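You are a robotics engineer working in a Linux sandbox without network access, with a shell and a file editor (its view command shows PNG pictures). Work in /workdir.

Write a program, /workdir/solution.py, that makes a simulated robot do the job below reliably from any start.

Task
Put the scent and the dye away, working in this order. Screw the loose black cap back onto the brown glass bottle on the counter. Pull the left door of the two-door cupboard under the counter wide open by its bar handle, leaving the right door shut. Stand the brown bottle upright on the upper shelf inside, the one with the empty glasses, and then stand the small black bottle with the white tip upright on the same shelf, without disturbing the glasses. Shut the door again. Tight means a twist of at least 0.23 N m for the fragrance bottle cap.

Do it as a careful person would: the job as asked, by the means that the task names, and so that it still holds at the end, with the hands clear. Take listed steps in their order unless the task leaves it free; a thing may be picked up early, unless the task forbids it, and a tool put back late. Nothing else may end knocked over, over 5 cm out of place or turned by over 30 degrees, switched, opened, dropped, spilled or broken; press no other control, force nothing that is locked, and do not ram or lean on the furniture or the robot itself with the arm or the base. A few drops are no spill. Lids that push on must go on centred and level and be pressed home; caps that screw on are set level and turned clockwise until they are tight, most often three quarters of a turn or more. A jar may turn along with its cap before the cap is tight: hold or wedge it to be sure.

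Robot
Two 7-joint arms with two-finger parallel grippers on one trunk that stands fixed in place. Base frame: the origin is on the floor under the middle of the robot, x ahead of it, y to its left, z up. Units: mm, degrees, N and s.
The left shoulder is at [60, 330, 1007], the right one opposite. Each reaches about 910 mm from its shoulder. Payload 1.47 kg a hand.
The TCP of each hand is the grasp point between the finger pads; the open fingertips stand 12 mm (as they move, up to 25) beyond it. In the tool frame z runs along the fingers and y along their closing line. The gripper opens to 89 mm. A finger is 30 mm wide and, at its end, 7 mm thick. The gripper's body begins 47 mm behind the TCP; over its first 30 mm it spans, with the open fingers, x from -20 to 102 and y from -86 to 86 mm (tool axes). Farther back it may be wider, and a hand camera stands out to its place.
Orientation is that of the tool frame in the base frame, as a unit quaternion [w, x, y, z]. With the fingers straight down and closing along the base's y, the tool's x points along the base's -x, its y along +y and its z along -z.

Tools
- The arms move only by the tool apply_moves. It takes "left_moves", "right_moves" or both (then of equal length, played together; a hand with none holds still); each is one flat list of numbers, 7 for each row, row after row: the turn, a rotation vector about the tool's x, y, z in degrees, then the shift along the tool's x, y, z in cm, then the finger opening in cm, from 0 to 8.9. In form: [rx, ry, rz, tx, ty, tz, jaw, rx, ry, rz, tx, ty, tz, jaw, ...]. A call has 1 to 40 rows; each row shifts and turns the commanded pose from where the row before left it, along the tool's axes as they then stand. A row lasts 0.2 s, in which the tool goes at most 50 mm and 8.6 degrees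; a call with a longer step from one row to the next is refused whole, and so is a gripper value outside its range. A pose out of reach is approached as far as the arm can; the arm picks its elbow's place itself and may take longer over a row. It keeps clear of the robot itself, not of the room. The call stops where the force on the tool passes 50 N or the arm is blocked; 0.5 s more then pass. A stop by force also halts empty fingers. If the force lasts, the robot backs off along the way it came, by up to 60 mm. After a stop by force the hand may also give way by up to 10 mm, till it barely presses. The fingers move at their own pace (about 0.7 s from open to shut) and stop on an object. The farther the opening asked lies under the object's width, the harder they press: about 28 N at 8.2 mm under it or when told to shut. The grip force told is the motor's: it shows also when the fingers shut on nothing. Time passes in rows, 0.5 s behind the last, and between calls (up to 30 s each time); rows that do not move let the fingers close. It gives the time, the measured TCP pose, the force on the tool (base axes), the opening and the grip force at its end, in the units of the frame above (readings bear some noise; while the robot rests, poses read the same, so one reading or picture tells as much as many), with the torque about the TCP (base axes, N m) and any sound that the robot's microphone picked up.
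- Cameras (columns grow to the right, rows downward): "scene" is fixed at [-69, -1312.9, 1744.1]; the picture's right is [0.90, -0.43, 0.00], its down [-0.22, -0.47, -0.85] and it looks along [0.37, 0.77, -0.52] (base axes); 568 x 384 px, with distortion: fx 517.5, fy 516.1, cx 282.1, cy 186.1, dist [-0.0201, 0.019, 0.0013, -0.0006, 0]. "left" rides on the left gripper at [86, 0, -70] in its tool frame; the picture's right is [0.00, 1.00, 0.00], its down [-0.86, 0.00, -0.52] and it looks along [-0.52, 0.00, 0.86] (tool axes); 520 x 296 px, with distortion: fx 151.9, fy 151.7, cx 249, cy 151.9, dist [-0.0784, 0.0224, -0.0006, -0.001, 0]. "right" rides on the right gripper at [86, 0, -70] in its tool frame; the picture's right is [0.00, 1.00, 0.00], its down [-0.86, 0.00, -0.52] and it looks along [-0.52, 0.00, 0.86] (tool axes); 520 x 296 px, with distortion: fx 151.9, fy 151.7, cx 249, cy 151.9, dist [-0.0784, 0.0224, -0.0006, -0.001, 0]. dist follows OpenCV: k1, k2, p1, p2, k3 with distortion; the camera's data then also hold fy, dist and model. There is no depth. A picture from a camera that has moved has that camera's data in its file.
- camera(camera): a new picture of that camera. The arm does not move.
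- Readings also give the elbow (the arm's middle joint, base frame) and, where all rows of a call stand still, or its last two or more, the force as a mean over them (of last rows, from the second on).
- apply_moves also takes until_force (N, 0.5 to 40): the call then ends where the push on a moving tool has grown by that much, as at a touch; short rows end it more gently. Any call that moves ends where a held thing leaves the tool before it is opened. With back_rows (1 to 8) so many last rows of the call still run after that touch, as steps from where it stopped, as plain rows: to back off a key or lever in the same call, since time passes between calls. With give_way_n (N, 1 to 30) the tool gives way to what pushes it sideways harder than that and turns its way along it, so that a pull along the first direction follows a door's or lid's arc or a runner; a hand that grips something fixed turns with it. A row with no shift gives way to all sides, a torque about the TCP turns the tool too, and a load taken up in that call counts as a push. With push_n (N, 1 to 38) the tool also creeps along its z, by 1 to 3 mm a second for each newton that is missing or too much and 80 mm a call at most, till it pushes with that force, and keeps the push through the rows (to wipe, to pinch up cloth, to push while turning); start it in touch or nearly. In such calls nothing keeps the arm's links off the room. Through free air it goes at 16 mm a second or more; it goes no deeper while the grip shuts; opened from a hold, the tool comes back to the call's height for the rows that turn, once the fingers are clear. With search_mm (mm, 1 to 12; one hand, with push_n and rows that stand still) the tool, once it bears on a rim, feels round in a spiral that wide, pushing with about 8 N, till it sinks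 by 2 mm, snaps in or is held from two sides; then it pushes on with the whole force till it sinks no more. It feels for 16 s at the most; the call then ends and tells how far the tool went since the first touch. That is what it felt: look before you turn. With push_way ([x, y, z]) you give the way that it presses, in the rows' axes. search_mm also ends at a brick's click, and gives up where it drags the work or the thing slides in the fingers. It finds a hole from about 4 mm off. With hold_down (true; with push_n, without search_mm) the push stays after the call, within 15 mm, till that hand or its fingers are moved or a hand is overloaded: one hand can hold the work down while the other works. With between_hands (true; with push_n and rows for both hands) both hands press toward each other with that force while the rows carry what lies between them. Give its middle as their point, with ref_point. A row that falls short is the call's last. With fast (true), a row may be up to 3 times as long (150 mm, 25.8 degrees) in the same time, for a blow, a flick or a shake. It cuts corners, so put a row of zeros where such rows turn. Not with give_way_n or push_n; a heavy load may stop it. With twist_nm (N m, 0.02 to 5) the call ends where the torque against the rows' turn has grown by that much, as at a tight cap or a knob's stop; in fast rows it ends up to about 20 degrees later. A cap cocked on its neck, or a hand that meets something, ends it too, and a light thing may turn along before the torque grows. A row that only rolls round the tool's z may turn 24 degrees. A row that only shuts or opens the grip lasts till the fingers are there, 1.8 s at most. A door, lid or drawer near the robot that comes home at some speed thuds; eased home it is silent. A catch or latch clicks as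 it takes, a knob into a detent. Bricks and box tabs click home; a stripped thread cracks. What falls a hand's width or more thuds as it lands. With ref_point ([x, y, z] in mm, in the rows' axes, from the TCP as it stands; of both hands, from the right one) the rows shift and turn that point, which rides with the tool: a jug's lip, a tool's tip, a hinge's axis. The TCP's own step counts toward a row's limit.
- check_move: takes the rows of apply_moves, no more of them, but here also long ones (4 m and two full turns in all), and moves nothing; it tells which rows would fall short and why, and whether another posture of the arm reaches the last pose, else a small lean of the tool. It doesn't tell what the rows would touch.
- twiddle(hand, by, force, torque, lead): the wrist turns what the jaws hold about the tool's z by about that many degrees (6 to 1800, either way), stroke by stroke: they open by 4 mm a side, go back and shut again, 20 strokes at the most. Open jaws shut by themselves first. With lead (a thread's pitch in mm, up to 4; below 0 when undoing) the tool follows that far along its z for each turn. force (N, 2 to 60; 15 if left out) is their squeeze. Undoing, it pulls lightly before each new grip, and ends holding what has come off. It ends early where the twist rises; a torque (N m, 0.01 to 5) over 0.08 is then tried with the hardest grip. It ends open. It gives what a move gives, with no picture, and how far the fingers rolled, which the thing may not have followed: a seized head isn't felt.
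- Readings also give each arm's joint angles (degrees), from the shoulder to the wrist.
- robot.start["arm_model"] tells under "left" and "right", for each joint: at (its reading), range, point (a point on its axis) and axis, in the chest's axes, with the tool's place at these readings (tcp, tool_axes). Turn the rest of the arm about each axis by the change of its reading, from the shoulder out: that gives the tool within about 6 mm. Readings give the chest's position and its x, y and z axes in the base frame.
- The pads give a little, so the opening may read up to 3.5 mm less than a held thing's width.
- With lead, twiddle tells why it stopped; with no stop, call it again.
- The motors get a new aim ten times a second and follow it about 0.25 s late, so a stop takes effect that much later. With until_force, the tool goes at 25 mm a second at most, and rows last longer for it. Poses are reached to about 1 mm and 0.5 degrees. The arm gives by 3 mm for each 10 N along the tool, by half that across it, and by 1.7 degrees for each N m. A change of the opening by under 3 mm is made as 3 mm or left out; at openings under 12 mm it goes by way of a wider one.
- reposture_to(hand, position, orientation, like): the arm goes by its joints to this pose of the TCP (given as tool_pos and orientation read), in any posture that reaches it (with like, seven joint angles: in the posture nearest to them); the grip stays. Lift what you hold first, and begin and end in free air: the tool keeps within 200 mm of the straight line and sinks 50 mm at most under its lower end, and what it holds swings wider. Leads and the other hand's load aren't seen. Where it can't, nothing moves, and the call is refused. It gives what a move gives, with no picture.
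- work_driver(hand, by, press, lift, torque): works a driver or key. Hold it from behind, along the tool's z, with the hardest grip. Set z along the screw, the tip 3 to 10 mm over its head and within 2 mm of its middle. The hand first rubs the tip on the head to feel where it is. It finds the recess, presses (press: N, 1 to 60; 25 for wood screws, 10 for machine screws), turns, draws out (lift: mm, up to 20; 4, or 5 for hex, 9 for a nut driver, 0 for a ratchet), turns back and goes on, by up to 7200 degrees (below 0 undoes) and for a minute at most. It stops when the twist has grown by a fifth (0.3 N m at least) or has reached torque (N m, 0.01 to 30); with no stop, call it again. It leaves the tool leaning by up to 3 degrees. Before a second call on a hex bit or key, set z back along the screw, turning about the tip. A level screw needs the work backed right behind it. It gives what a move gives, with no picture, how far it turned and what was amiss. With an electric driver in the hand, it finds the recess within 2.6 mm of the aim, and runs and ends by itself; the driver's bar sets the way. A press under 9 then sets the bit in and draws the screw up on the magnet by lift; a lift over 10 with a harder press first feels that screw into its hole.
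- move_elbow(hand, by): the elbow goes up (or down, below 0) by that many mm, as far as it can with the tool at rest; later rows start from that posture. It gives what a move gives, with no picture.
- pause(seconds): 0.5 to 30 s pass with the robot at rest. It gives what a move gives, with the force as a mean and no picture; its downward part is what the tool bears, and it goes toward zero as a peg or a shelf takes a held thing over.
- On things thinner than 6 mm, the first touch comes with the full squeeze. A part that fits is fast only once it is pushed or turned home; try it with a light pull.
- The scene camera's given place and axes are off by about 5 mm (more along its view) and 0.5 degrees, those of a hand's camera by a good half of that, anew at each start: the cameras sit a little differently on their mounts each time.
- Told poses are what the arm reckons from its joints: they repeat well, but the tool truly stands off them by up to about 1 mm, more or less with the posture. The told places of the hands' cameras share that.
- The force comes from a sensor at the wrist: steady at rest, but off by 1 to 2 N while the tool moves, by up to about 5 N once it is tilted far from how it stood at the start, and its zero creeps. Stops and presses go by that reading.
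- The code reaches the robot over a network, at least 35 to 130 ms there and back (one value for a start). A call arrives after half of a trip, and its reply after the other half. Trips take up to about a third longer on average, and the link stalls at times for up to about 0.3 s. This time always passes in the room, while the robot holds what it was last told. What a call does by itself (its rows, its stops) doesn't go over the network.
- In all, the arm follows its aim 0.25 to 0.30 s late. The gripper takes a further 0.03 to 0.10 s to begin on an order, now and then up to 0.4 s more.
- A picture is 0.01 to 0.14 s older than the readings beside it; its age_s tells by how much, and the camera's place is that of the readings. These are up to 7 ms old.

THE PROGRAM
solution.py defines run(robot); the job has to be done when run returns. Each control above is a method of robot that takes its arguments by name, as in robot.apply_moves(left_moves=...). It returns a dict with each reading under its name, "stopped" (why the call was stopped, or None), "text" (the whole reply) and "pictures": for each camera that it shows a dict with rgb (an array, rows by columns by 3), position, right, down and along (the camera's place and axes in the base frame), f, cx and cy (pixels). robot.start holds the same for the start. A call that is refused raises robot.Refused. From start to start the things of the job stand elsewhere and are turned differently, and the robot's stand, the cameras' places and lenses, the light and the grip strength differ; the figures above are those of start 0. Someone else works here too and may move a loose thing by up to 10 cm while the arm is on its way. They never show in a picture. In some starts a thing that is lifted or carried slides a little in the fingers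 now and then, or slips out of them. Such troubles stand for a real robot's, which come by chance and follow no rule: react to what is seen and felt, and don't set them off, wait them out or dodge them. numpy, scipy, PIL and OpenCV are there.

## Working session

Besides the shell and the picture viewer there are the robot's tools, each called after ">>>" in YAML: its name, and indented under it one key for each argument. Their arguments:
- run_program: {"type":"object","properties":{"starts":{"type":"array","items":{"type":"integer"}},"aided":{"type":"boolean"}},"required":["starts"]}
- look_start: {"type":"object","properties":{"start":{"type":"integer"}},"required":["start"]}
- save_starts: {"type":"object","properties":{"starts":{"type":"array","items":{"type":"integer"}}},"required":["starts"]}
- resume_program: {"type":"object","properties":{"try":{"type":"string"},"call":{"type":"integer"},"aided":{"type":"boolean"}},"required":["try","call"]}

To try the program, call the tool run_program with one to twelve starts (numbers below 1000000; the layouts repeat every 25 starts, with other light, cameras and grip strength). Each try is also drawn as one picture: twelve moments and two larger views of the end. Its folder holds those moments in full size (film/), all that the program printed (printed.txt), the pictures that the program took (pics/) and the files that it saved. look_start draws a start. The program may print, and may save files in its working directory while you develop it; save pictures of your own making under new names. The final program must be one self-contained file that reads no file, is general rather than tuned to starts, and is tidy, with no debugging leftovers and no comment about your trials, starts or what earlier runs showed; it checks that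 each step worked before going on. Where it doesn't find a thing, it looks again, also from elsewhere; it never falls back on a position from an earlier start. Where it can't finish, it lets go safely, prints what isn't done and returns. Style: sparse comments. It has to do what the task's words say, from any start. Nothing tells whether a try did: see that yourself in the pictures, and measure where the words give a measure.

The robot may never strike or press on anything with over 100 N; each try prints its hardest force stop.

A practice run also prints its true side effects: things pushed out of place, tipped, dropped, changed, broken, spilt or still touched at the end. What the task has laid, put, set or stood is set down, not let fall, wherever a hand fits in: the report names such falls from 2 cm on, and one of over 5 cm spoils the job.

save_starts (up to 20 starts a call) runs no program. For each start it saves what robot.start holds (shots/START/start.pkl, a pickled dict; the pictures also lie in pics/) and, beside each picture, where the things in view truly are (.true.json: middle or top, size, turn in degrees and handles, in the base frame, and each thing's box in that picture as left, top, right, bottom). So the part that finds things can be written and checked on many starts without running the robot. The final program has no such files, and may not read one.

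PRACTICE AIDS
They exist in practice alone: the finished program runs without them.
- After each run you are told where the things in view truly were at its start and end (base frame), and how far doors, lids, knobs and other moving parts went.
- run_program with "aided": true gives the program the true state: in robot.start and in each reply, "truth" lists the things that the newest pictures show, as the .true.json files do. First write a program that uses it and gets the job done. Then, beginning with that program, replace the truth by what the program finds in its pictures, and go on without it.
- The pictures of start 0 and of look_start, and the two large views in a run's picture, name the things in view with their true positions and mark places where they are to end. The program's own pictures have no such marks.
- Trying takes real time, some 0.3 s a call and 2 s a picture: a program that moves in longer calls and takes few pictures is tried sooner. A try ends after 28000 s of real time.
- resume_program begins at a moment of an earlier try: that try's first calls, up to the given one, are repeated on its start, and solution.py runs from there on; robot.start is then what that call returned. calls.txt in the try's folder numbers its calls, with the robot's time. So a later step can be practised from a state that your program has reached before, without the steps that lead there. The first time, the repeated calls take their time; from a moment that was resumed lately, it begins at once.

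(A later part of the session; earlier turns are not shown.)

```bash
cd /workdir; cat dev/src/f_job.py; cat dev/dbg.py
```

```text
RIM, SEATED, CAP_GRIP = 100., 90., 115.  # above the bottle's foot: the cap's lower edge on the rim and in the neck; the TCP
TWIST, STROKE, THREAD = .33, 70., 310.
DOOR_DOUBT, TRIES = 6., 6
# Ways to work the door: the tool's turn off the door's normal, the share of the door's turn that it follows,
# its roll, its first and last pitch, and where it touches.
Pull = namedtuple('Pull', 'skew follow roll first last z share')
Push = namedtuple('Push', 'skew follow roll first last v')


def rolled(pose, by):
    return pose[0], pose[1] @ rot_z(by)


def eased(first, last, count):
    return first + (last - first) * (1 - np.cos(np.linspace(0, np.pi, count))) / 2


class Job(Workplace):
    """The steps of the task; each raises Trouble where it cannot be sure that it worked."""

    def __init__(self, robot):
        super().__init__(robot)
        self.screwer, self.centred = None, False

    def centring_plans(self, hand, name):
        """Plans to grip a thing from above twice, the second time crosswise."""
        candidates = []
        for yaw in range(0, 360, 15):
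            for turn in (-90, 90):
                pose = grasp(name, self.where(name), yaw, 90)
                last = rolled(pose, turn)
                candidates.append((0, turn, way_in(pose) + chain([pose, last, raised(last, HOVER - pose[0][2])], (6, 2))[1:]))
        spaces = [self.space(hand, JAW[name])] * 4 + [self.space(hand, JAW[name], [name])] * 10
        return self.plans(hand, candidates, spaces, self.space(hand, JAW[name], roof=True))

    def centre(self, hand, name):
        """Push a thing onto the tool's axis with two crosswise grips, which tells its place exactly; ends gripping."""
        plan = self.close_in(name, lambda: self.centring_plans(hand, name))
        self.shut_on(hand, name)
        first = self.body.pose(hand)
        self.body.grip(hand, JAW[name])
        self.roll(hand, plan.tag)
        self.shut_on(hand, name)
        second = self.body.pose(hand)
        across = np.array([first[1][:2, 1], second[1][:2, 1]])
        self.things[name] = np.r_[np.linalg.solve(across, (across * [first[0][:2], second[0][:2]]).sum(1)), TOP]

    def roll(self, hand, by, pace=22., **feel):
        count = int(abs(by) / pace) + 1
        stopped = self.body.rows(hand, [[0, 0, by / count, 0, 0, 0]] * count, **feel)
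        if stopped and not feel:
            raise Trouble(f'the {hand} hand was stopped ({stopped})')
        return stopped

    def let_go(self, hand, jaw, height):
        self.body.grip(hand, jaw)
        p, R = self.body.pose(hand)
        self.go(hand, [(np.r_[p[:2], height], R)])

    def arrange(self):
        """Bring bottle and cap to where the screwing hand can work on them from above."""
        hand = self.screwer
        helper, bottle, cap = OTHER[hand], self.where('bottle'), self.where('cap')

        def for_bottle(feet):
            near, far = self.reach_of(hand, feet), self.reach_of(helper, feet)
            return (6 * ramp(near, 630, 680) + 3 * ramp(near, 480, 380) + 2.5 * ramp(far, 800, 870) + far / 1000
                    + np.linalg.norm(feet - bottle, axis=-1) / 800)

        def for_cap(feet):
            return 6 * ramp(self.reach_of(hand, feet), 615, 680) + np.linalg.norm(feet - cap, axis=-1) / 400

        self.park(helper)
        gain = for_bottle(bottle) + self.crowding('bottle', bottle[None])[0] - self.spots('bottle', for_bottle)[0][0]
        if gain > 1.5 or not self.cupboard.bears(bottle, 30) or not self.centring_plans(hand, 'bottle'):
            self.fetch('bottle', for_bottle)
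        self.park(helper)
        if not self.centring_plans(hand, 'cap'):
            self.fetch('cap', for_cap)
        self.park(helper)

    def centre_bottle(self):
        self.centre(self.screwer, 'bottle')
        self.let_go(self.screwer, JAW['bottle'], HOVER + 10)
        self.centred = True

    def see_unmoved(self):
        foot = self.where('bottle')
        if not self.look(self.screwer, 'bottle'):
            raise Trouble('things have been moved')
        self.things['bottle'] = foot

    def threading_plans(self, hand, foot):
        """Plans to bring the held cap over the neck at foot, wind the wrist back (by the tag) and turn the cap in."""
        load, R = self.load[hand], self.body.pose(hand)[1]

        def on_neck(yaw, height):
            return foot + height * UP - aim(yaw, 90) @ load.foot, aim(yaw, 90)

        candidates = []
        for turn in range(-180, 180, 20):
            for back in np.linspace(0, THREAD, 11):
                yaws = bearing(R[:, 0]) + turn + np.r_[np.linspace(0, back, 10), np.linspace(back, back - THREAD, 11)[1:]]
                candidates.append((abs(turn) / 90, back, [on_neck(yaws[0], RIM + 30)] + [on_neck(yaw, SEATED) for yaw in yaws]))
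        return self.plans(hand, candidates, [self.space(hand, JAW['cap'], ['bottle'])] * 21, self.space(hand, 28, load=load))

    def start_cap(self):
        """Set the cap level on the neck and turn it in as far as the loose bottle stays put."""
        if 'cap' not in self.loose:
            return
        hand = self.screwer = min(HANDS, key=lambda hand: self.reach_of(hand, self.where('cap')))
        self.arrange()
        self.centre_bottle()
        foot = self.things['bottle']
        self.centre(hand, 'cap')
        if self.things['bottle'] is not foot:
            raise Trouble('the bottle has been moved')
        pose, cap = self.body.pose(hand), self.things['cap']
        self.lift(hand, 'cap')
        self.load[hand].foot = pose[1].T @ (cap - pose[0])
        self.go(hand, [raised(pose, RIM + 30)])
        plan = self.approach(self.threading_plans(hand, foot), 'to the neck')
        self.see_unmoved()
        self.seat(hand, *raised(plan.path[1], -SEATED))
        self.load[hand] = None
        self.loose.remove('cap')
        self.things['bottle'] = np.r_[self.body.pose(hand)[0][:2], TOP]
        self.let_go(hand, JAW['cap'], plan.path[1][0][2])
        self.roll(hand, -plan.tag)
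        self.shut_on(hand, 'cap')
        self.roll(hand, THREAD, 14, push_n=9.)
        self.things['bottle'] = np.r_[self.body.pose(hand)[0][:2], TOP]
        self.let_go(hand, JAW['cap'], HOVER + 10)

    def seat(self, hand, base, R):
        """Lower the cap till a light pull finds it in the neck. On the rim, the torque tells on which side the neck is."""
        self.go(hand, [(base + (RIM + 14) * UP, R)], 15)
        self.body.rest()
        idle = self.body.force(hand), self.body.torque(hand)
        places = base[:2] + np.mgrid[-4:4:.1, -4:4:.1].reshape(2, -1).T
        doubt = np.linalg.norm(places - base[:2], axis=1) / .7
        for _ in range(16):
            self.still_held(hand)
            bears_bottle = idle[0][2] - self.body.force(hand)[2] > .7
            touched = self.body.shift(hand, (base + (SEATED - 6) * UP - self.body.pose(hand)[0])[2] * UP, 2.2, until_force=3.)
            self.still_held(hand)
            if not touched:
                break
            if bears_bottle:
                return
            self.body.rows(hand, [[0, 0, 0, 0, 0, 3]] + [[0] * 6] * 4)
            push, turn = self.body.force(hand)[2] - idle[0][2], self.body.torque(hand) - idle[1]
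            if push > 1.5:
                off = self.body.pose(hand)[0][:2] - places
                apart = np.linalg.norm(off, axis=1, keepdims=True)
                side = np.array([turn[1], -turn[0]]) * 100 / push
                doubt += np.minimum(((off / (apart + .1) - side) ** 2).sum(1), 3) + 2 * ramp(apart[:, 0], .55, .25)
                chance = np.exp(doubt.min() - doubt)
                step = chance @ places / chance.sum() - self.body.pose(hand)[0][:2]
                self.body.rows(hand, [[0, 0, 0, 0, 0, -6], [0] * 6, [0, 0, 0, *(np.r_[step, 0] @ R)]] + [[0] * 6] * 4)
        self.go(hand, [(base + (RIM + 30) * UP, R)])
        raise Trouble('the cap did not sink onto the neck')

    def holding_plans(self, hand, foot, other, grips):
        """Plans to hold the bottle at foot from the side, under the other hand."""
        candidates = []
        for yaw, pitch, height in grips:
            pose = foot + height * UP, aim(yaw, pitch)
            candidates.append((0, (yaw, pitch, height), chain([raised(backed(pose, 170), 110), backed(pose, 110), pose], (3, 3))))
        spaces = [self.space(hand, JAW['bottle'], ['bottle'], other=other)] * 7
        return self.plans(hand, candidates, spaces, self.space(hand, JAW['bottle'], roof=True, other=other))

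    def meeting(self, foot, load=None):
        """A grip for the helping hand on the bottle at foot, and plans for the screwing hand's strokes beside it."""
        hand, helper = self.screwer, OTHER[self.screwer]
        arm, top = self.body.arms[hand], foot + CAP_GRIP * UP
        bare = Space(arm, 0, [])
        over = arm.solve(self.body.joints(hand), top, self.body.pose(hand)[1], 10)[0]
        toward = bearing(foot - self.body.arms[helper].shoulder)
        grips = [(toward + turn, pitch, height) for turn in range(-70, 71, 10) for pitch in (3, 8, 13, 18) for height in (32, 42)]
        tried = set()
        for hold in self.holding_plans(helper, foot, bare.balls(over)[:bare.first_palm], grips):
            if hold.tag not in tried and len(tried) < 8:
                tried.add(hold.tag)
                other = Space(self.body.arms[helper], JAW['bottle'], []).balls(hold.joints[-1])
                candidates = [(0, None, [(top + 50 * UP * (not load), aim(yaw, 90))] +
                               [(top, aim(yaw - turn, 90)) for turn in np.linspace(0, STROKE, 6)])
                              for yaw in hold.tag[0] + STROKE / 2 + np.arange(-30, 31, 15)]
                strokes = self.plans(hand, candidates, [self.space(hand, 38, ['bottle'], other=other)] * 7,
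                                     self.space(hand, JAW['cap'], load=load))
                if strokes:
                    return hold.tag, strokes
        return None, []

    def tighten_cap(self):
        """Hold the bottle with the other hand and turn the cap tight; out of that hand's reach, bring it nearer."""
        hand, helper = self.screwer, OTHER[self.screwer]
        if not self.centred:
            self.centre_bottle()
        foot = home = self.where('bottle')
        grip, strokes = self.meeting(foot)
        if grip:
            self.body.jaw[hand] = 38.
            self.down_to_cap(strokes)
        else:
            self.lift_by_cap(hand)
            shoulder = self.body.arms[helper].shoulder
            for distance in (840, 790, 720, 640):
                foot = np.r_[(shoulder + (home - shoulder) * min(distance / self.reach_of(helper, home), 1))[:2], TOP + CARRY]
                grip, strokes = self.meeting(foot, self.load[hand])
                if grip:
                    break
            self.approach(strokes, 'to the other hand')
        self.body.jaw[helper] = JAW['bottle']
        hold = self.approach(self.holding_plans(helper, foot, self.balls(hand), [grip]), 'to hold the bottle')
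        self.go(helper, hold.path[3::3], 25)
        self.shut_on(helper, 'bottle')
        try:
            self.turn_tight(hand)
        finally:
            self.body.grip(helper, JAW['bottle'])
            self.go(helper, hold.path[3::-3])
            if self.load[hand]:
                self.put_on_counter(hand, lambda feet: np.linalg.norm(feet - home, axis=-1) / 100)
            else:
                self.let_go(hand, 38, HOVER + 10)

    def down_to_cap(self, plans):
        plan = self.approach(plans, 'to the cap')
        self.see_unmoved()
        self.go(plan.hand, plan.path[1:2])

    def lift_by_cap(self, hand):
        top = self.where('bottle') + CAP_GRIP * UP
        candidates = [(0, None, chain([(top + 55 * UP, aim(yaw, 90)), (top, aim(yaw, 90))], (1,))) for yaw in range(0, 360, 15)]
        self.body.jaw[hand] = JAW['cap']
        space = self.space(hand, JAW['cap'], ['bottle'])
        self.down_to_cap(self.plans(hand, candidates, [space] * 2, space))
        self.shut_on(hand, 'cap')
        self.lift(hand, 'bottle')

    def turn_tight(self, hand):
        """Turn by strokes till the cap resists, then by small steps till it bears the twist at rest; ends gripping it."""
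        self.body.rest()
        idle, start = self.body.torque(hand)[2], self.body.pose(hand)[1]
        for _ in range(12):
            self.shut_on(hand, 'cap')
            stopped = self.roll(hand, STROKE - 24, 5, twist_nm=.18)
            if stopped or self.body.torque(hand)[2] - idle > .12:
                for _ in range(8):
                    self.body.rows(hand, [[0, 0, 3, 0, 0, 0]] + [[0] * 6] * 3)
                    if self.body.torque(hand)[2] - idle > TWIST:
                        return
            self.body.grip(hand, 38)
            self.roll(hand, np.degrees(turn_between(self.body.pose(hand)[1], start) @ start[:, 2]))
        self.shut_on(hand, 'cap')
        raise Trouble('the cap does not get tight')

    def door_axes(self, door, way, pitch):
        return aim(self.cupboard.yaw + way.skew - way.follow * door, pitch, way.roll)

    def bar_pose(self, door, pull, pitch):
        R = self.door_axes(door, pull, pitch)
        return self.cupboard.at(BAR_U, BAR_V, pull.z, door) - 6 * R[:, 2], R

    def pulling_plans(self, hand, end):
        """Plans to pull the door by its bar to the angle end, with a steeper grip from some share of the way on."""
        pulls = [Pull(0, 1, roll, first, last, 819, share) for first in (24, 33, 42) for last in (45, 60, 75, 88)
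                 for roll in (0, 180) for share in (.2, .4)]
        pulls += [Pull(skew, follow, roll, first, last, 765, .4) for skew in (-30, -15, 0, 15, 30) for follow in (.3, .6, 1)
                  for first, last in ((20, 20), (40, 40), (40, 52)) for roll in (0, 180)]
        plans = []
        for share in (.2, .4):
            angles = self.door + (end - self.door) * np.r_[np.linspace(0, share, 4), [share] * 2, np.linspace(share, 1, 7)]
            candidates = []
            for pull in (pull for pull in pulls if pull.share == share):
                arc = [self.bar_pose(angle, pull, pitch) for angle, pitch in
                       zip(angles, np.interp(range(len(angles)), (3, 6), (pull.first, pull.last)))]
                candidates.append((0, pull, between(backed(arc[0], 165), arc[0], 3) + arc[1:] + [backed(arc[-1], 70)]))
            spaces = [self.space(hand, BAR_JAW, ['bar'], door=angle) for angle in (self.door, self.door, *angles, end)]
            plans += self.plans(hand, candidates, spaces, self.space(hand, BAR_JAW, roof=True))
        return plans

    def door_plans(self, planner, goal, jaw):
        """The plans of a hand that takes the door to the goal angle, or else part of the way; and how far."""
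        bar = self.cupboard.at(BAR_U, BAR_V, 0)
        hands = sorted(HANDS, key=lambda hand: self.reach_of(hand, bar) + 150 * (hand == 'left'))  # the door swings to the left
        for share in (1, .93, .75, .55, .35):
            for hand in hands:
< truncated lines 292-304 >
...'the handles were not seen')
        shift, self.cupboard = np.linalg.norm(seen.hinge - self.cupboard.hinge), seen
        return shift < 12

    def feel_bar(self, hand):
        if not 7 < self.body.width(hand) < 17:
            raise Trouble('the bar is not in the fingers')

    def pull(self, hand, pull, end):
        """Grip the bar, which shows its place exactly, and take it round the hinge."""
        self.go(hand, [backed(self.bar_pose(self.door, pull, pull.first), 110)])
        for pitch, share in ((pull.first, pull.share), (pull.last, 1))[pull.first == pull.last:]:
            self.go(hand, [self.bar_pose(self.door, pull, pitch)], 22)
            aimed = self.body.pose(hand)
            self.body.grip(hand, 0)
            self.feel_bar(hand)
            self.cupboard.hinge += (self.body.pose(hand)[0] - aimed[0]) @ aimed[1][:, 1] * aimed[1][:, 1] * (1, 1, 0)
            last = self.door + (end - self.door) * share
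            free = min(last, self.cupboard.widest(8))
            try:
                self.go(hand, [self.bar_pose(angle, pull, pitch) for angle in eased(self.door, free, int(12 + 8 * share))],
                        45, aimed=aimed)
                if free < last:
                    self.body.move(hand, [self.bar_pose(last, pull, pitch)], 3, until_force=4.)
            finally:
                p, R = self.body.pose(hand)
                self.door = (bearing((BAR_U, BAR_V)) - bearing(self.cupboard.local(p + 6 * R[:, 2])) + 90) % 360 - 90
            self.feel_bar(hand)
            self.body.grip(hand, BAR_JAW)
        self.go(hand, [backed(self.body.pose(hand), 70)])

    def open_door(self):
        if self.door:
            self.shut_door()
        elif not self.setbacks:
            self.cupboard = find_cupboard(self.views) or self.cupboard
        for _ in range(5):
            goal = min(self.cupboard.widest(-4), 88)
            if self.door > goal - 7:
                return
            plans, end = self.door_plans(self.pulling_plans, goal, BAR_JAW)
            plan = self.approach(plans, 'to the handle')
            if self.door or self.see_handles(plan.hand):
                self.pull(plan.hand, plan.tag, end)
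        raise Trouble('the door did not open')

    def push_pose(self, door, push):
        """The pose in which the shut fingers' tips touch the door's face."""
        open_by = ramp(door, 5, 45)
        R = self.door_axes(door, push, push.last + (push.first - push.last) * open_by)
        inward = rot_z(self.cupboard.yaw - door)[:, 0]
        reach = max(inward @ R @ (x, y, tip_reach(0)) for x in (-15, 15) for y in (-7, 7))
        return self.cupboard.at(0, push.v, 790 + 60 * open_by, door) - reach * inward, R

    def pushing_plans(self, hand, end):
        pushes = [Push(skew, follow, roll, first, last, v) for skew in (-30, 0, 30) for follow in (.4, 1) for roll in (0, 180)
                  for first in (30, 50, 70, 88) for last in (15, 38) for v in (-200, -290)]
        angles = np.r_[self.door + DOOR_DOUBT + 6, np.linspace(self.door, end, 10)]
        candidates = []
        for push in pushes:
            arc = [self.push_pose(angle, push) for angle in angles]
            candidates.append((0, push, arc + [backed(arc[-1], 90)]))
        travel = self.space(hand, 0, roof=True)
        travel.fixed += self.cupboard.blocks(self.door + DOOR_DOUBT)[-5:-3]
        return self.plans(hand, candidates, [travel] + [self.space(hand, 0, ['door'], door=angle) for angle in (*angles[1:], end)],
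                          travel)

    def shut_door(self):
        """Push the door home with the fingertips, slowly at first and last, till it stands firm in its frame."""
        for _ in range(5):
            plans, end = self.door_plans(self.pushing_plans, 0, 0.)
            plan = self.approach(plans, 'to the door')
            hand, push = plan.hand, plan.tag
            self.body.grip(hand, 0)
            try:
                self.go(hand, [self.push_pose(angle, push) for angle in eased(self.door + DOOR_DOUBT + 6, max(end, 5), 36)])
            finally:
                self.door = np.clip(-90 - bearing(self.cupboard.local(self.body.pose(hand)[0] + 25 * self.body.pose(hand)[1][:, 2])), 1, 94)
            firm = not end and self.body.move(hand, [self.push_pose(angle, push) for angle in (0, -6)], 4, until_force=10.)
            if firm and self.cupboard.local(self.body.pose(hand)[0])[0] > self.cupboard.local(self.push_pose(0, push)[0])[0] - 9:
                self.door = 0.
            self.go(hand, [backed(self.body.pose(hand), 90)])
            if not self.door:
                return
        raise Trouble('the door did not shut')

    def shelving_plans(self, hand, load, R):
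        spots = [((load.name == 'bottle') * (.6 - abs(v + 215) / 170 + .3 * (u < 110)) + .2 * (u < 90), self.cupboard.at(u, v, SHELF))
                 for v in range(-115, -316, -40) for u in (75, 105, 135)]
        return self.setting_plans(hand, load, R, spots, self.cupboard.yaw - bearing(R[:, 2]) + np.arange(-45, 46, 9), True)

    def stowing_grasps(self, name, shelvings):
        """Grasp plans, rated also by how well the thing goes on from there along the shelving plans of their pitch."""
        rated = []
        hand = next(iter(shelvings.values()))[0].hand
        grasps = self.grasp_plans(hand, name, shelvings, lambda yaw, pitch: max(pitch - 24, 0) / 20)
        for pitch, goals in shelvings.items():
            plans = [plan for plan in grasps if plan.tag[1] == pitch]
            if plans:
                paths = [goals[i].path for i in RNG.integers(len(goals), size=3 * len(plans))]
                q = np.repeat([plan.joints[-1] for plan in plans], 3, 0)
                costs = onward_cost(goals[0].spaces, paths, q, goals[0].travel).reshape(-1, 3).min(1)
                rated += [plan._replace(cost=plan.cost + min(cost, goals[0].cost + 1)) for plan, cost in zip(plans, costs)]
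        return rated

    def stow(self, name):
        """Stand a thing on the upper shelf."""
        self.where(name)
        shelvings = {}
        for hand in sorted(HANDS, key=lambda hand: self.reach_of(hand, self.cupboard.at(0, -DOOR_WIDTH, 0))):
            if not shelvings:
                shelver = hand
                self.park(OTHER[hand])
                for pitch in SIDE_PITCHES:
                    p, R = grasp(name, np.zeros(3), 0, pitch)
                    plans = self.shelving_plans(hand, Load(name, -R.T @ p, R.T @ UP), R)
                    if plans:
                        shelvings[pitch] = plans
        if not shelvings:
            raise NoWay('no way was found onto the shelf')

        def planner():
            return self.stowing_grasps(name, shelvings)

        if not planner():
            self.fetch(name, lambda feet: np.abs(self.reach_of(shelver, feet) - 680) / 60)
            self.park(OTHER[shelver])
        self.take(name, planner)
        self.set_down(shelver, lambda: self.shelving_plans(shelver, self.load[shelver], self.body.pose(shelver)[1]))
        self.loose.remove(name)

    def withdraw(self, hand):
        """Open an empty hand and draw it back into free air."""
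        if self.body.jaw[hand] < 30:
            self.body.grip(hand, min(self.body.width(hand) + 25, 89))
        space, pose = self.space(hand, self.body.jaw[hand], [*self.things, 'bar', 'door']), self.body.pose(hand)
        if self.space(hand, self.body.jaw[hand], roof=True).gaps(self.body.joints(hand)).min() < 15:
            back, level = backed(pose, 75), pose[1][:, 2] * (1, 1, 0)
            ends = [raised(back, max(HOVER - back[0][2], 20)), (back[0] - 170 * level, back[1]), backed(pose, 120)]
            end = max(ends, key=lambda end: space.hand_gap(*map(np.array, zip(*between(back, end, 6)))).min() + end[0][2] / 20)
            self.go(hand, [back, end], 20)

    def clear_hands(self):
        """Put down what the hands hold and draw them back."""
        for hand in sorted(HANDS, key=lambda hand: self.load[hand] is not None):
            if self.load[hand] and self.body.width(hand) > 18:
                self.put_down(hand)
            self.load[hand] = None
            self.withdraw(hand)

    def recover(self):
        self.centred = False
        stuck = isinstance(self.trouble, NoWay)
        self.clear_hands()
        self.survey()
        if stuck:
            self.make_room()


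def run(robot):
    job = Job(robot)
    steps = [('finding the things', lambda: job.survey(robot.start['pictures'])),
             ('setting the cap on', job.start_cap), ('tightening the cap', job.tighten_cap),
             ('opening the door', job.open_door), ('shelving the brown bottle', lambda: job.stow('bottle')),
             ('shelving the dye', lambda: job.stow('dye')), ('shutting the door', job.shut_door)]
    for number, (_, step) in enumerate(steps):
        for job.setbacks in range(TRIES):
            if job.attempt(step):
                break
            if job.setbacks == TRIES - 1 or not job.cupboard:
                if job.cupboard:
                    job.attempt(job.clear_hands)
                print('Not done: ' + ', '.join(name for name, _ in steps[number:]) + '.')
                return
            job.attempt(job.recover)
    print('Done.')


import pickle, time
np.set_printoptions(precision=1, suppress=True, linewidth=220)
def extra_text(r): return [l for l in r['text'].split('\n') if l and not l.startswith(('left_','right_','chest','time_s','right joints','left joints'))]
_call = Body.call
def _logged(self, tool, **k):
    t = time.time()
    self.n = getattr(self, 'n', 0) + 1
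    try:
        out = _call(self, tool, **k)
    except Trouble as e:
        print('   #', self.n, tool, 'REFUSED', e); raise
    r = self.now
    h = k.get('hand') or ('left' if 'left_moves' in k else 'right' if 'right_moves' in k else getattr(self, 'lasthand', 'right'))
    self.lasthand = h
    kk = {a: b for a, b in k.items() if a not in ('left_moves', 'right_moves', 'hand', 'position', 'orientation', 'like')}
    n = len(k.get(h + '_moves', [])) // 7
    dev = ' dev %.1f' % np.abs(np.array(k['like']) - r[h + '_joint angles']).max() if 'like' in k else ''
    if VERBOSE: print(f"   #{self.n} t{r['time_s']} {tool[:6]} {h[0]}{n or ''} {kk or ''}{dev} p{r[h+'_tool_pos']} F{r[h+'_force']} T{r[h+'_wrist_torque']} w{r[h+'_gripper_width']}/{r[h+'_grip_force']:.0f}", (r['stopped'] or '')[:70], *[l[:150] for l in extra_text(r) if l != r['stopped']][:3])
    return out
Body.call = _logged
VERBOSE = True
def truth(b, cam='scene', key='fragr'):
    b.n = getattr(b, 'n', 0) + 1
    r = b.robot.camera(camera=cam)
    print('   truth', [(t['name'][:5] + t['name'][-3:], t['centre'], t.get('yaw'), t.get('tilt')) for t in r.get('truth', []) if key in t['name']])
    return {t['name']: t for t in r.get('truth', [])}
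def settle(b, h, pose, n=2):
    for k in range(n):
        if np.linalg.norm(b.pose(h)[0] - pose[0]) > .15: b.move(h, [pose], 20)
def meet(a, c):
    A = np.array([a[1][:2, 1], c[1][:2, 1]])
    return np.linalg.solve(A, [A[0] @ a[0][:2], A[1] @ c[0][:2]])
_look, _approach, _survey, _down, _view = Job.look, Job.approach, Job.survey, Job.set_down, Job.view
def _places(self): return {n: f.round(1)[:2].tolist() for n, f in self.things.items()}
def _look2(self, hand, wanted, again=True):
    try: return _look(self, hand, wanted, again)
    finally: print('   look', self.body.n, wanted, _places(self))
def _survey2(self, pictures=None):
    try: return _survey(self, pictures)
    finally: print('   survey', self.cupboard and (self.cupboard.hinge, round(float(self.cupboard.yaw), 1)), _places(self))
def _approach2(self, plans, purpose):
    p = _approach(self, plans, purpose)
    print(f'  > {p.hand} {purpose} n{len(plans)} cost {p.cost:.1f} lead {bool(p.lead)} tag {np.round(p.tag) if p.tag is not None else ""} q {np.degrees(p.joints[0]).round()} dev {np.degrees(np.abs(self.body.joints(p.hand) - p.joints[0]).max()):.1f}')
    return p
_fit = View.fit_outline
def _fit2(self, shape, *a):
    x, share = _fit(self, shape, *a)
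    print('   fit', shape, x, round(float(share), 2))
    return x, share
View.fit_outline = _fit2
def _view2(self, camera, pictures=None):
    if not pictures:
        self.body.n = getattr(self.body, 'n', 0) + 1
        r = self.body.robot.camera(camera=camera); pictures = r['pictures']
        short = {'lemon fragrance bottle': 'B', 'fragrance bottle cap': 'C', 'dye bottle': 'D'}
        if 'truth' in r: print('    true', camera[0], *[f"{short[t['name']]}{[int(x) for x in t['centre']]}/{t.get('tilt')}" for t in r['truth'] if t['name'] in short])
    return _view(self, camera, pictures)
Job.look, Job.approach, Job.survey, Job.view = _look2, _approach2, _survey2, _view2
_run = run
def run(robot):
    import sys, io
    class Tee:
        def __init__(s): s.log = open('log.txt', 'w'); s.out = sys.stdout; s.buf = ''
        def write(s, t):
            s.log.write(t); s.log.flush(); s.buf += t
            while '\n' in s.buf:
                l, s.buf = s.buf.split('\n', 1)
                if not l.startswith('  '): s.out.write(l + '\n')
        def flush(s): s.out.flush()
    sys.stdout = Tee()
    short = {'lemon fragrance bottle': 'B', 'fragrance bottle cap': 'C', 'dye bottle': 'D'}
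    if 'truth' in robot.start: print('    true 0', *[f"{short[t['name']]}{[int(x) for x in t['centre']]}/{t.get('tilt')}" for t in robot.start['truth'] if t['name'] in short])
    _run(robot)
MODEL = {'left': {'at': [51.9, -19.96, -15.7, 94.14, -5.48, 105.12, -144.34], 'range': [[-175.0, 175.0], [-116.0, 118.0], [-175.0, 175.0], [-3.0, 181.0], [-175.0, 175.0], [-95.0, 178.0], [-175.0, 175.0]], 'point': [[60.0, 330.0, 0.0], [60.0, 330.0, 0.0], [-1.7, 408.7, 275.4], [38.8, 380.1, 292.6], [295.5, 205.0, 456.2], [295.5, 205.0, 456.2], [357.1, 160.7, 359.1]], 'axis': [[0.0, 0.0, -1.0], [0.787, 0.617, 0.0], [0.2107, -0.2687, -0.9399], [0.6007, 0.7941, -0.0924], [-0.7844, 0.5631, -0.26], [0.5832, 0.8123, -0.0002], [0.0009, -0.0004, 1.0]], 'slides': [False, False, False, False, False, False, False], 'tcp': [357.0, 160.7, 209.3], 'tool_axes': [[-1.0, 0.0003, 0.0009], [0.0003, 1.0, 0.0004], [-0.0009, 0.0004, -1.0]]}, 'right': {'at': [65.69, -24.05, -24.82, 95.97, -10.21, 105.78, -140.08], 'range': [[-175.0, 175.0], [-116.0, 118.0], [-175.0, 175.0], [-3.0, 181.0], [-175.0, 175.0], [-95.0, 178.0], [-175.0, 175.0]], 'point': [[60.0, -330.0, 0.0], [60.0, -330.0, 0.0], [10.8, -438.8, 267.6], [48.8, -408.2, 287.0], [294.2, -220.5, 453.9], [294.2, -220.5, 453.9], [352.5, -171.6, 356.9]], 'axis': [[0.0, 0.0, 1.0], [-0.9113, 0.4117, 0.0], [-0.1678, -0.3714, 0.9132], [-0.6694, 0.723, 0.171], [0.7373, 0.618, 0.273], [-0.6425, 0.7663, 0.0005], [0.0005, 0.0011, -1.0]], 'slides': [False, False, False, False, False, False, False], 'tcp': [352.6, -171.4, 207.1], 'tool_axes': [[-1.0, -0.001, -0.0005], [-0.001, 1.0, 0.0011], [0.0005, 0.0011, -1.0]]}}
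def resumed(robot):
    if 'arm_model' not in robot.start: robot.start['arm_model'] = MODEL
    return Body(robot)
```

```bash
cd /workdir; sed -n 285,308p dev/src/f_job.py; ls runs/037_start55; grep -n "Trouble\|  >" runs/037_start55/log.txt | cut -c1-220 | head -60
```

```text
    def door_plans(self, planner, goal, jaw):
        """The plans of a hand that takes the door to the goal angle, or else part of the way; and how far."""
        bar = self.cupboard.at(BAR_U, BAR_V, 0)
        hands = sorted(HANDS, key=lambda hand: self.reach_of(hand, bar) + 150 * (hand == 'left'))  # the door swings to the left
        for share in (1, .93, .75, .55, .35):
            for hand in hands:
                self.park(OTHER[hand])
                end = self.door + (goal - self.door) * share
                plans = planner(hand, end)
                if plans:
                    self.body.jaw[hand] = jaw
                    return plans, end
        raise NoWay('no way was found to move the door')

    def see_handles(self, hand):
        """Place the cupboard exactly by its handles; tells whether they were about where thought."""
        seen = find_handles(self.view(hand), self.cupboard)
        if seen is None:
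            raise Trouble('the handles were not seen')
        shift, self.cupboard = np.linalg.norm(seen.hinge - self.cupboard.hinge), seen
        return shift < 12

    def feel_bar(self, hand):
calls.txt
film
film.png
log.txt
pics
printed.txt
solution.py
4:  > right to park the right hand n302 cost 0.3 lead True tag  q [ 20. -33. -15.  97.  -9. 115. -86.] dev 0.9
6:  > left to the bottle n234 cost 1.3 lead True tag [67. 28.] q [-31.  43.  54.  73. -97.  83.  98.] dev 5.3
20:  > left to set the bottle down n307 cost 4.4 lead True tag [659. 409. 910.] q [-35.  29.  54. 107. -90.  82. 122.] dev 1.1
24:  > left to set the bottle down n323 cost 4.2 lead True tag [659. 409. 910.] q [-33.  27.  55. 108. -92.  86. 123.] dev 0.5
36:  > left to the cap n252 cost 1.5 lead True tag [31. 62.] q [-33.  43.  67.  68. -63.  76.  60.] dev 1.0
43:  > left to set the cap down n344 cost 2.0 lead True tag [567. 544. 910.] q [-112.   46.   97.  125.  -63.   46.   28.] dev 2.3
49:  > left to the bottle n233 cost 1.5 lead True tag -90 q [-41.  46.  74.  54. -46. 104.  -3.] dev 0.8
60:  > left to the cap n225 cost 1.1 lead True tag 90 q [-64.  22.  54.  80. -18.  87. 124.] dev 2.3
71:  > left to the neck n126 cost 0.5 lead True tag 93.0 q [-42.  42.  64.  60. -37.  97.  55.] dev 1.0
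88:  > left to the cap n253 cost 0.3 lead True tag  q [ -43.   48.   77.   56.  -48.  104. -137.] dev 0.9
101:  > left to the other hand n83 cost 4.2 lead False tag  q [-37.  13.  43.  92.  -9.  79. 133.] dev 2.3
103:  > right to hold the bottle n17 cost 1.3 lead True tag [91.  8. 42.] q [  34.   28.   -9.   87.   97.   65. -113.] dev 3.2
115:  > left to set the bottle down n220 cost 0.8 lead True tag [631. 438. 910.] q [-42.  27.  43.  75. -18.  85.  67.] dev 1.8
127:  > right to park the right hand n323 cost 0.5 lead True tag  q [ 10. -32. -10.  97.  -6. 114. -41.] dev 3.3
143:  > left to the handle n4 cost 3.9 lead False tag [  0.   1.   0.  42.  88. 819.   0.] q [ -2.  56.  54.  88.  86. -84. -57.] dev 4.4
156:  > left to park the left hand n246 cost 1.2 lead True tag  q [-125.   44.  164.  105.  144.  -84. -148.] dev 5.3
171:  > left to the handle n4 cost 4.3 lead False tag [-30.   1.   0.  40.  40. 765.   0.] q [-117.   21.   36.  155. -158.  -51.   19.] dev 3.4
175:Trouble: the bar is not in the fingers.
184:Trouble: reposture_to was refused (it found no way there; nothing moved).
191:  > left to the door n110 cost 1.2 lead True tag [   0    1    0   88   15 -290] q [ -92.  -39.   55.  159. -138.  -54.   64.] dev 7.8
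198:  > left to park the left hand n352 cost 1.0 lead True tag  q [-34. -28.   6.  95.   3. 113.  62.] dev 1.4
214:  > right to the handle n3 cost 3.8 lead False tag [  0.   1.   0.  33.  88. 819.   0.] q [  -5.   88.   84.   86. -133.   43.   58.] dev 3.1
237:  > right to park the right hand n243 cost 1.7 lead False tag  q [ -0. -31.  -5.  97.  -3. 114. 125.] dev 3.4
239:  > left to the bottle n316 cost 2.0 lead True tag [80. 20.] q [-19.  29.  53.  94. -84. 108. 120.] dev 4.0
247:  > left to the bottle n303 cost 2.0 lead True tag [61. 20.] q [-35.  -0.  53. 121. -78.  70. 117.] dev 0.9
255:  > left to the bottle n292 cost 2.1 lead True tag [61. 20.] q [-37.   1.  54. 120. -79.  71. 117.] dev 0.5
259:  > left to the bottle n303 cost 1.7 lead True tag [71. 20.] q [-29.  15.  54. 109. -81.  91. 119.] dev 3.0
273:  > left to set the bottle down n195 cost 2.4 lead True tag [676. 455. 520.] q [  -0.   74.   35.   97. -105.   91.  159.] dev 0.5
280:Trouble: the bottle found no ground.
286:  > left to set the bottle down n215 cost 3.5 lead False tag [680. 459. 910.] q [-27.  29.  38.  97. -80.  76. 115.] dev 4.3
292:Trouble: the bottle found no ground.
293:Trouble: the bottle was not found.
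295:  > left to set the bottle down n275 cost 0.5 lead True tag [680. 460. 910.] q [-33.  18.  34. 111. -87.  49. 110.] dev 0.7
301:Trouble: the bottle found no ground.
302:Trouble: the bottle was not found.
304:  > left to set the bottle down n295 cost 0.4 lead True tag [680. 460. 910.] q [-28.  22.  33. 105. -82.  61. 112.] dev 0.5
310:Trouble: the bottle found no ground.
311:Trouble: the bottle was not found.
313:  > left to set the bottle down n287 cost 0.4 lead True tag [680. 460. 910.] q [-32.  18.  33. 111. -87.  48. 110.] dev 0.6
319:Trouble: the bottle found no ground.
320:Trouble: the bottle was not found.
322:  > left to set the bottle down n293 cost 0.4 lead True tag [679. 460. 910.] q [-31.  18.  32. 111. -86.  49. 110.] dev 0.2
328:Trouble: the bottle found no ground.
329:Trouble: the bottle was not found.
331:  > left to set the bottle down n298 cost 0.8 lead True tag [679. 460. 910.] q [ -41.   14.   28.  114. -112.   12.  111.] dev 0.7
337:Trouble: the bottle found no ground.
```

```bash
cd /workdir; sed -n '143,150p;168,190p;236,293p' runs/037_start55/log.txt | cut -c1-230
```

```text
  > left to the handle n4 cost 3.9 lead False tag [  0.   1.   0.  42.  88. 819.   0.] q [ -2.  56.  54.  88.  86. -84. -57.] dev 4.4
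    true l B[630, 437, 960]/0 D[710, 611, 954]/0 C[630, 437, 1006]/0
   #110 t207.7 apply_ l1  p[613.1, 232.8, 896.5] F[0.1, 0.3, -0.3] T[0.05, -0.01, -0.02] w42.0/0 
   #111 t209.4 apply_ l5  p[672.1, 289.5, 823.8] F[-0.3, 0.0, -0.3] T[0.04, -0.04, -0.02] w42.0/0 
   #112 t210.6 apply_ l1  p[671.3, 289.9, 823.3] F[-1.9, 1.9, -0.2] T[-0.02, 0.11, 0.0] w12.0/28 
   #113 t214.3 apply_ l15  p[471.6, 216.0, 823.1] F[0.5, 1.4, 4.7] T[-0.03, -0.07, -0.06] w12.0/28 
   #114 t215.8 apply_ l1  p[471.8, 216.3, 823.1] F[0.0, -0.2, -0.1] T[0.03, 0.0, 0.02] w41.5/0 
   #115 t217.8 apply_ l7  p[475.9, 214.2, 824.2] F[-0.3, -0.1, -0.2] T[0.02, -0.04, 0.0] w41.5/0 
   #132 t267.2 apply_ l40  p[205.8, 371.7, 845.5] F[-0.2, -0.1, -0.1] T[0.0, -0.01, 0.03] w41.5/0 
   #133 t268.0 apply_ l1  p[201.9, 370.7, 844.1] F[-0.4, 0.2, -0.1] T[-0.02, -0.04, 0.02] w41.5/0  left hand out of reach, approached as far as the arm can: row 1 (row 1: the arm would meet the robot's body; short by 8.0 mm and 1.
   #134 t268.9 apply_ l1  p[202.1, 370.7, 844.2] F[-0.4, 0.2, -0.1] T[-0.02, -0.04, 0.02] w41.5/0  left hand out of reach, approached as far as the arm can: row 1 (row 1: the arm would meet the robot's body; short by 8.0 mm and 2.
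  > left to the handle n4 cost 4.3 lead False tag [-30.   1.   0.  40.  40. 765.   0.] q [-117.   21.   36.  155. -158.  -51.   19.] dev 3.4
   #135 t269.7 apply_ l1  p[202.1, 370.7, 844.2] F[-0.3, 0.2, -0.1] T[-0.02, -0.04, 0.01] w41.5/0  left hand out of reach, approached as far as the arm can: row 1 (row 1: the arm would meet the robot's body; short by 8.0 mm and 2.
   #136 t270.6 apply_ l6  p[203.8, 365.5, 839.8] F[-0.4, 0.1, -0.3] T[-0.03, -0.04, 0.04] w41.5/0  left hand out of reach, approached as far as the arm can: row 1 (row 1: the arm would meet the robot's body; short by 12.0 mm and 0
   #137 t271.8 apply_ l1  p[203.8, 365.5, 839.8] F[-0.5, 0.1, -0.2] T[-0.02, -0.04, 0.04] w0.0/18 
Trouble: the bar is not in the fingers.
   #138 t273.1 apply_ l1  p[203.8, 365.5, 839.8] F[-0.4, 0.1, -0.2] T[-0.02, -0.03, 0.04] w24.8/0 
    true s B[630, 437, 960]/0 D[710, 611, 954]/0
    true l B[630, 437, 960]/0 D[710, 611, 954]/0
    true r B[630, 437, 960]/0 D[710, 611, 954]/0
   survey (array([452.9, 569.3,   0. ]), 45.2) {'dye': [717.8, 604.2], 'bottle': [637.0, 432.7]}
   #142 t278.2 apply_ l10  p[241.0, 370.6, 849.5] F[-0.4, 0.0, -0.3] T[0.0, -0.04, 0.01] w0.0/23 
   #143 t280.1 apply_ l6  p[241.1, 370.7, 850.5] F[-0.3, -0.1, -0.5] T[0.01, -0.03, 0.0] w0.0/22 
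   # 144 reposture_to REFUSED reposture_to was refused (it found no way there; nothing moved)
Trouble: reposture_to was refused (it found no way there; nothing moved).
   #145 t281.2 apply_ l1  p[241.1, 370.7, 850.5] F[-0.4, -0.2, -0.6] T[0.03, -0.04, 0.0] w24.8/0 
    true s B[630, 437, 960]/0 D[710, 611, 954]/0 C[630, 437, 1006]/0
    true l B[630, 437, 960]/0 D[710, 611, 954]/0 C[630, 437, 1006]/0
    true r B[630, 437, 960]/0 D[710, 611, 954]/0 C[630, 437, 1006]/0
   survey (array([452.9, 569.3,   0. ]), 45.2) {'dye': [717.8, 604.3], 'bottle': [637.0, 433.0]}
   #149 t285.3 apply_ l5  p[241.2, 369.7, 849.8] F[-0.3, -0.1, -0.4] T[0.01, -0.03, 0.01] w0.0/23 
   #192 t383.9 apply_ r1  p[309.4, -370.1, 1246.6] F[0.2, 0.2, -0.2] T[-0.01, 0.03, 0.02] w41.5/0 
  > right to park the right hand n243 cost 1.7 lead False tag  q [ -0. -31.  -5.  97.  -3. 114. 125.] dev 3.4
   #193 t403.5 apply_ l14  p[624.1, 358.6, 1075.1] F[-0.1, -0.1, -0.3] T[0.06, 0.01, -0.01] w75.6/0 
  > left to the bottle n316 cost 2.0 lead True tag [80. 20.] q [-19.  29.  53.  94. -84. 108. 120.] dev 4.0
    true l B[630, 437, 960]/0 D[710, 611, 954]/0 C[630, 437, 1006]/0
   look 194 bottle {'dye': [717.8, 604.3], 'bottle': [630.0, 437.3]}
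   #195 t405.3 apply_ l4  p[617.0, 363.5, 978.6] F[-0.2, 0.1, -0.3] T[0.05, 0.02, -0.03] w75.6/0 
    true l B[630, 437, 960]/0 D[710, 611, 954]/0 C[630, 437, 1006]/0
   look 196 bottle {'dye': [711.8, 619.2], 'bottle': [630.3, 441.0]}
   #197 t407.2 apply_ l4  p[624.5, 359.4, 1074.9] F[-0.2, 0.0, -0.7] T[0.11, 0.0, -0.02] w75.6/0 
   #198 t412.5 apply_ l3  p[593.6, 374.1, 1075.7] F[0.7, -0.6, -0.4] T[0.1, 0.02, 0.09] w75.6/0 
  > left to the bottle n303 cost 2.0 lead True tag [61. 20.] q [-35.  -0.  53. 121. -78.  70. 117.] dev 0.9
    true l B[630, 437, 960]/0 D[710, 611, 954]/0 C[630, 437, 1006]/0
   look 199 bottle {'dye': [711.8, 619.2], 'bottle': [633.2, 441.8]}
   #200 t414.3 apply_ l4  p[596.9, 376.1, 977.8] F[-0.1, -0.3, -0.3] T[0.05, 0.01, 0.0] w75.6/0 
    true l B[630, 437, 960]/0 D[710, 611, 954]/0 C[630, 437, 1006]/0
   look 201 bottle {'dye': [722.0, 640.4], 'bottle': [633.8, 446.1]}
   #202 t416.5 apply_ l4  p[594.2, 376.4, 1076.7] F[0.0, -0.4, -0.5] T[0.1, -0.01, 0.02] w75.6/0 
   #203 t421.2 apply_ l1  p[597.2, 380.3, 1073.8] F[-0.1, -0.3, -0.3] T[0.07, 0.0, 0.01] w75.6/0 
  > left to the bottle n292 cost 2.1 lead True tag [61. 20.] q [-37.   1.  54. 120. -79.  71. 117.] dev 0.5
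    true l B[630, 437, 960]/0 D[710, 611, 954]/0 C[630, 437, 1006]/0
   look 204 bottle {'dye': [711.4, 615.1], 'bottle': [633.1, 441.3]}
   #205 t426.9 apply_ l2  p[608.7, 369.7, 1075.8] F[0.0, -0.2, -0.3] T[0.07, 0.02, 0.01] w75.6/0 
  > left to the bottle n303 cost 1.7 lead True tag [71. 20.] q [-29.  15.  54. 109. -81.  91. 119.] dev 3.0
    true l B[630, 437, 960]/0 D[710, 611, 954]/0 C[630, 437, 1006]/0
   look 206 bottle {'dye': [711.4, 615.1], 'bottle': [631.1, 440.2]}
   #207 t428.8 apply_ l4  p[606.8, 369.1, 978.6] F[0.0, -0.2, -0.5] T[0.09, 0.01, 0.01] w75.6/0 
    true l B[630, 437, 960]/0 D[710, 611, 954]/0 C[630, 437, 1006]/0
   look 208 bottle {'dye': [711.4, 615.1], 'bottle': [633.2, 447.8]}
   #209 t430.7 apply_ l4  p[633.7, 448.3, 951.4] F[-0.2, -0.4, -0.2] T[0.08, -0.01, -0.02] w75.6/0 
   #210 t432.5 apply_ l1  p[633.4, 448.6, 951.2] F[-0.2, -0.2, -0.4] T[0.08, -0.02, -0.01] w46.4/27 
    true l B[629, 437, 960]/0 D[710, 611, 954]/0 C[629, 437, 1006]/0
   fit bottle [-1.5 -5.5 -6. ] 0.12
   #212 t434.3 apply_ l3  p[633.3, 447.5, 976.0] F[0.1, -0.2, -1.7] T[0.08, 0.01, 0.02] w45.6/27 
    true l B[629, 437, 967]/1 D[710, 611, 954]/0 C[630, 437, 1013]/1
   fit bottle [ 4.   9.  -0.3 -1.6] 0.47
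   #214 t442.8 apply_ l21  p[577.6, 256.4, 603.5] F[-0.5, -0.6, -1.4] T[0.05, -0.03, -0.04] w46.0/27 
  > left to set the bottle down n195 cost 2.4 lead True tag [676. 455. 520.] q [  -0.   74.   35.   97. -105.   91.  159.] dev 0.5
    true l B[571, 247, 596]/7 D[710, 611, 954]/0 C[574, 252, 642]/7
   fit bottle [ 4.6  7.6 -1.  -1. ] 0.48
   #216 t446.5 apply_ l7  p[678.7, 458.6, 594.5] F[-0.3, -0.2, -1.8] T[0.07, -0.01, -0.01] w46.0/27 
   #217 t448.5 apply_ l13 {'until_force': 4.0} p[679.5, 459.3, 578.3] F[-0.2, -0.5, -0.4] T[0.11, -0.04, 0.0] w46.4/27 stopped in row 7 (left hand): the force on the tool changed by as much
    true l B[674, 448, 572]/7 D[710, 611, 954]/0 C[677, 453, 617]/7
   fit bottle [ 6.1 10.8  0.5  2. ] 0.47
Trouble: the bottle found no ground.
   #219 t457.5 apply_ l26  p[645.3, 230.9, 809.4] F[-0.2, -0.1, -1.9] T[0.11, -0.03, -0.01] w45.1/25 
   #220 t458.6 repost l  dev 0.5 p[658.9, 212.1, 906.9] F[0.0, -0.8, -1.7] T[0.14, 0.0, 0.02] w45.1/25 
   #221 t463.6 apply_ l21  p[680.3, 463.8, 978.7] F[0.0, -0.6, -2.0] T[0.14, -0.01, 0.01] w45.1/25 
   #222 t464.4 repost l  dev 4.4 p[680.7, 463.4, 979.0] F[-0.2, -0.1, -1.9] T[0.11, -0.02, -0.02] w45.1/25 
   #223 t465.2 apply_ l1  p[680.8, 463.8, 979.8] F[-0.1, 0.0, -2.1] T[0.11, -0.02, -0.01] w45.1/25 
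  > left to set the bottle down n215 cost 3.5 lead False tag [680. 459. 910.] q [-27.  29.  38.  97. -80.  76. 115.] dev 4.3
    true l B[676, 450, 974]/13 D[710, 611, 954]/0 C[679, 459, 1019]/13
   fit bottle [ 7.6 11.9 -0.3 -0.5] 0.47
   #225 t467.5 apply_ l12 {'until_force': 4.0} p[680.8, 463.7, 968.7] F[0.2, 0.0, -0.5] T[0.12, -0.02, -0.01] w45.1/25 stopped in row 5 (left hand): the force on the tool changed by as much
    true l B[676, 450, 964]/13 D[710, 611, 954]/0 C[679, 459, 1008]/13
   fit bottle [ 7.6 12.1 -0.2  0. ] 0.47
Trouble: the bottle found no ground.
Trouble: the bottle was not found.
```

View /workdir/runs/037_start55/film.png

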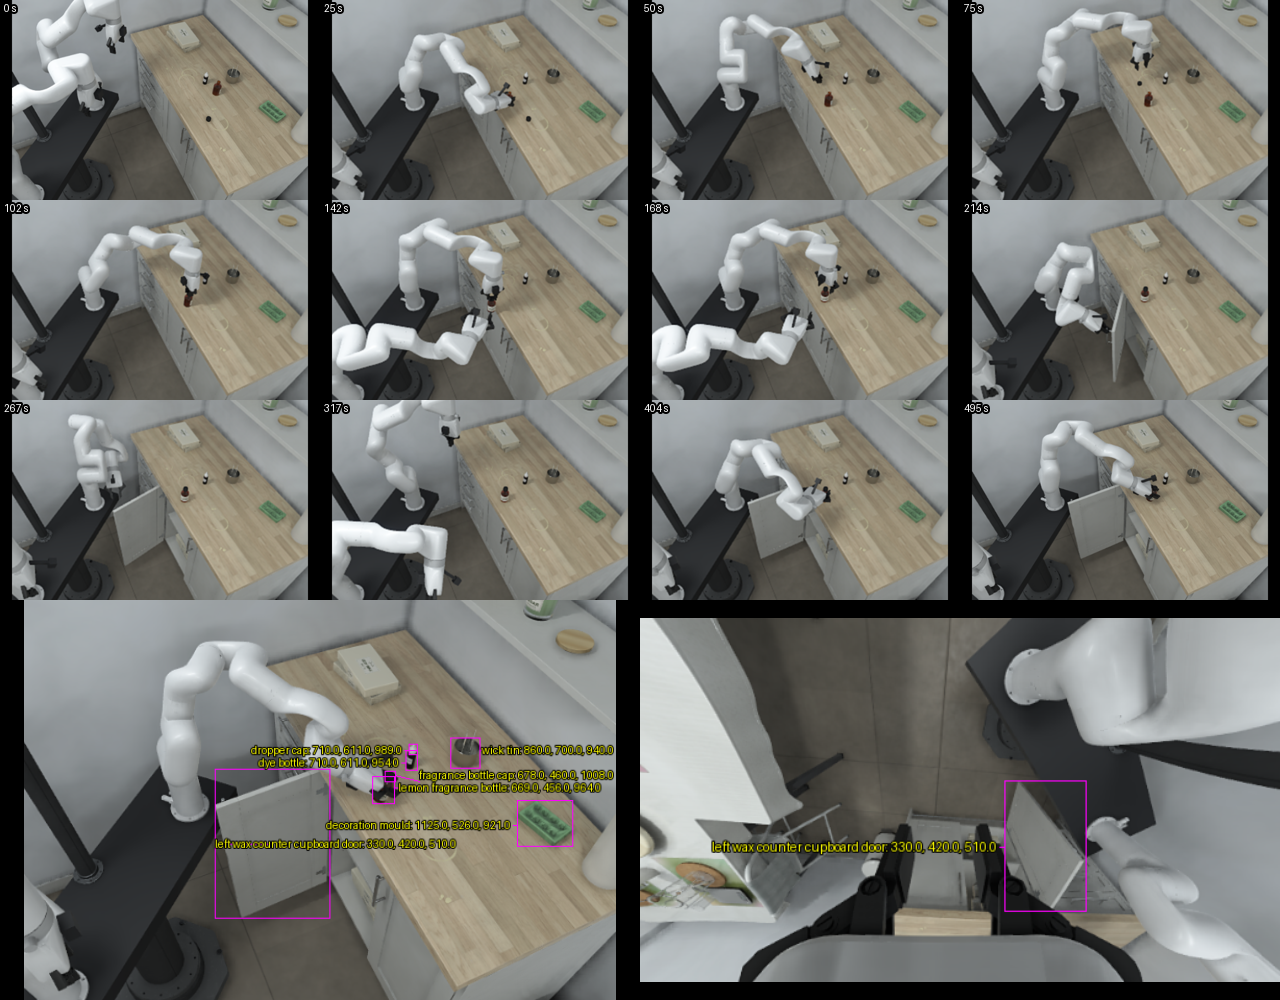

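```bash
cd /workdir; ls runs/037_start55/pics | grep png | tr '\n' ' ' | cut -c1-1500; sed -n '190,212p' runs/037_start55/calls.txt | cut -c1-100
```

```text
000_left.png 000_right.png 000_scene.png 005_left.png 007_left.png 011_left.png 013_left.png 016_left.png 018_left.png 021_left.png 024_left.png 028_left.png 041_left.png 053_left.png 064_left.png 082_left.png 086_left.png 088_left.png 108_left.png 110_left.png 114_left.png 135_left.png 170_scene.png 171_left.png 172_right.png 177_scene.png 178_left.png 179_right.png 205_right.png 231_left.png 233_left.png 236_left.png 238_left.png 241_left.png 244_left.png 246_left.png 249_left.png 251_left.png 253_left.png 256_left.png 263_left.png 265_left.png 267_left.png 269_left.png 271_left.png 273_left.png 275_left.png 278_left.png 280_left.png 282_left.png 284_left.png 286_left.png 
190 383.0 s apply_moves
191 383.9 s apply_moves
192 403.5 s apply_moves
193 403.6 s camera
194 405.3 s apply_moves
195 405.4 s camera
196 407.2 s apply_moves
197 412.5 s apply_moves
198 412.6 s camera
199 414.3 s apply_moves
200 414.4 s camera
201 416.5 s apply_moves
202 421.2 s apply_moves
203 421.3 s camera
204 426.9 s apply_moves
205 427.0 s camera
206 428.8 s apply_moves
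207 428.9 s camera
208 430.7 s apply_moves
209 432.5 s apply_moves
210 432.6 s camera
211 434.3 s apply_moves
212 434.4 s camera
```

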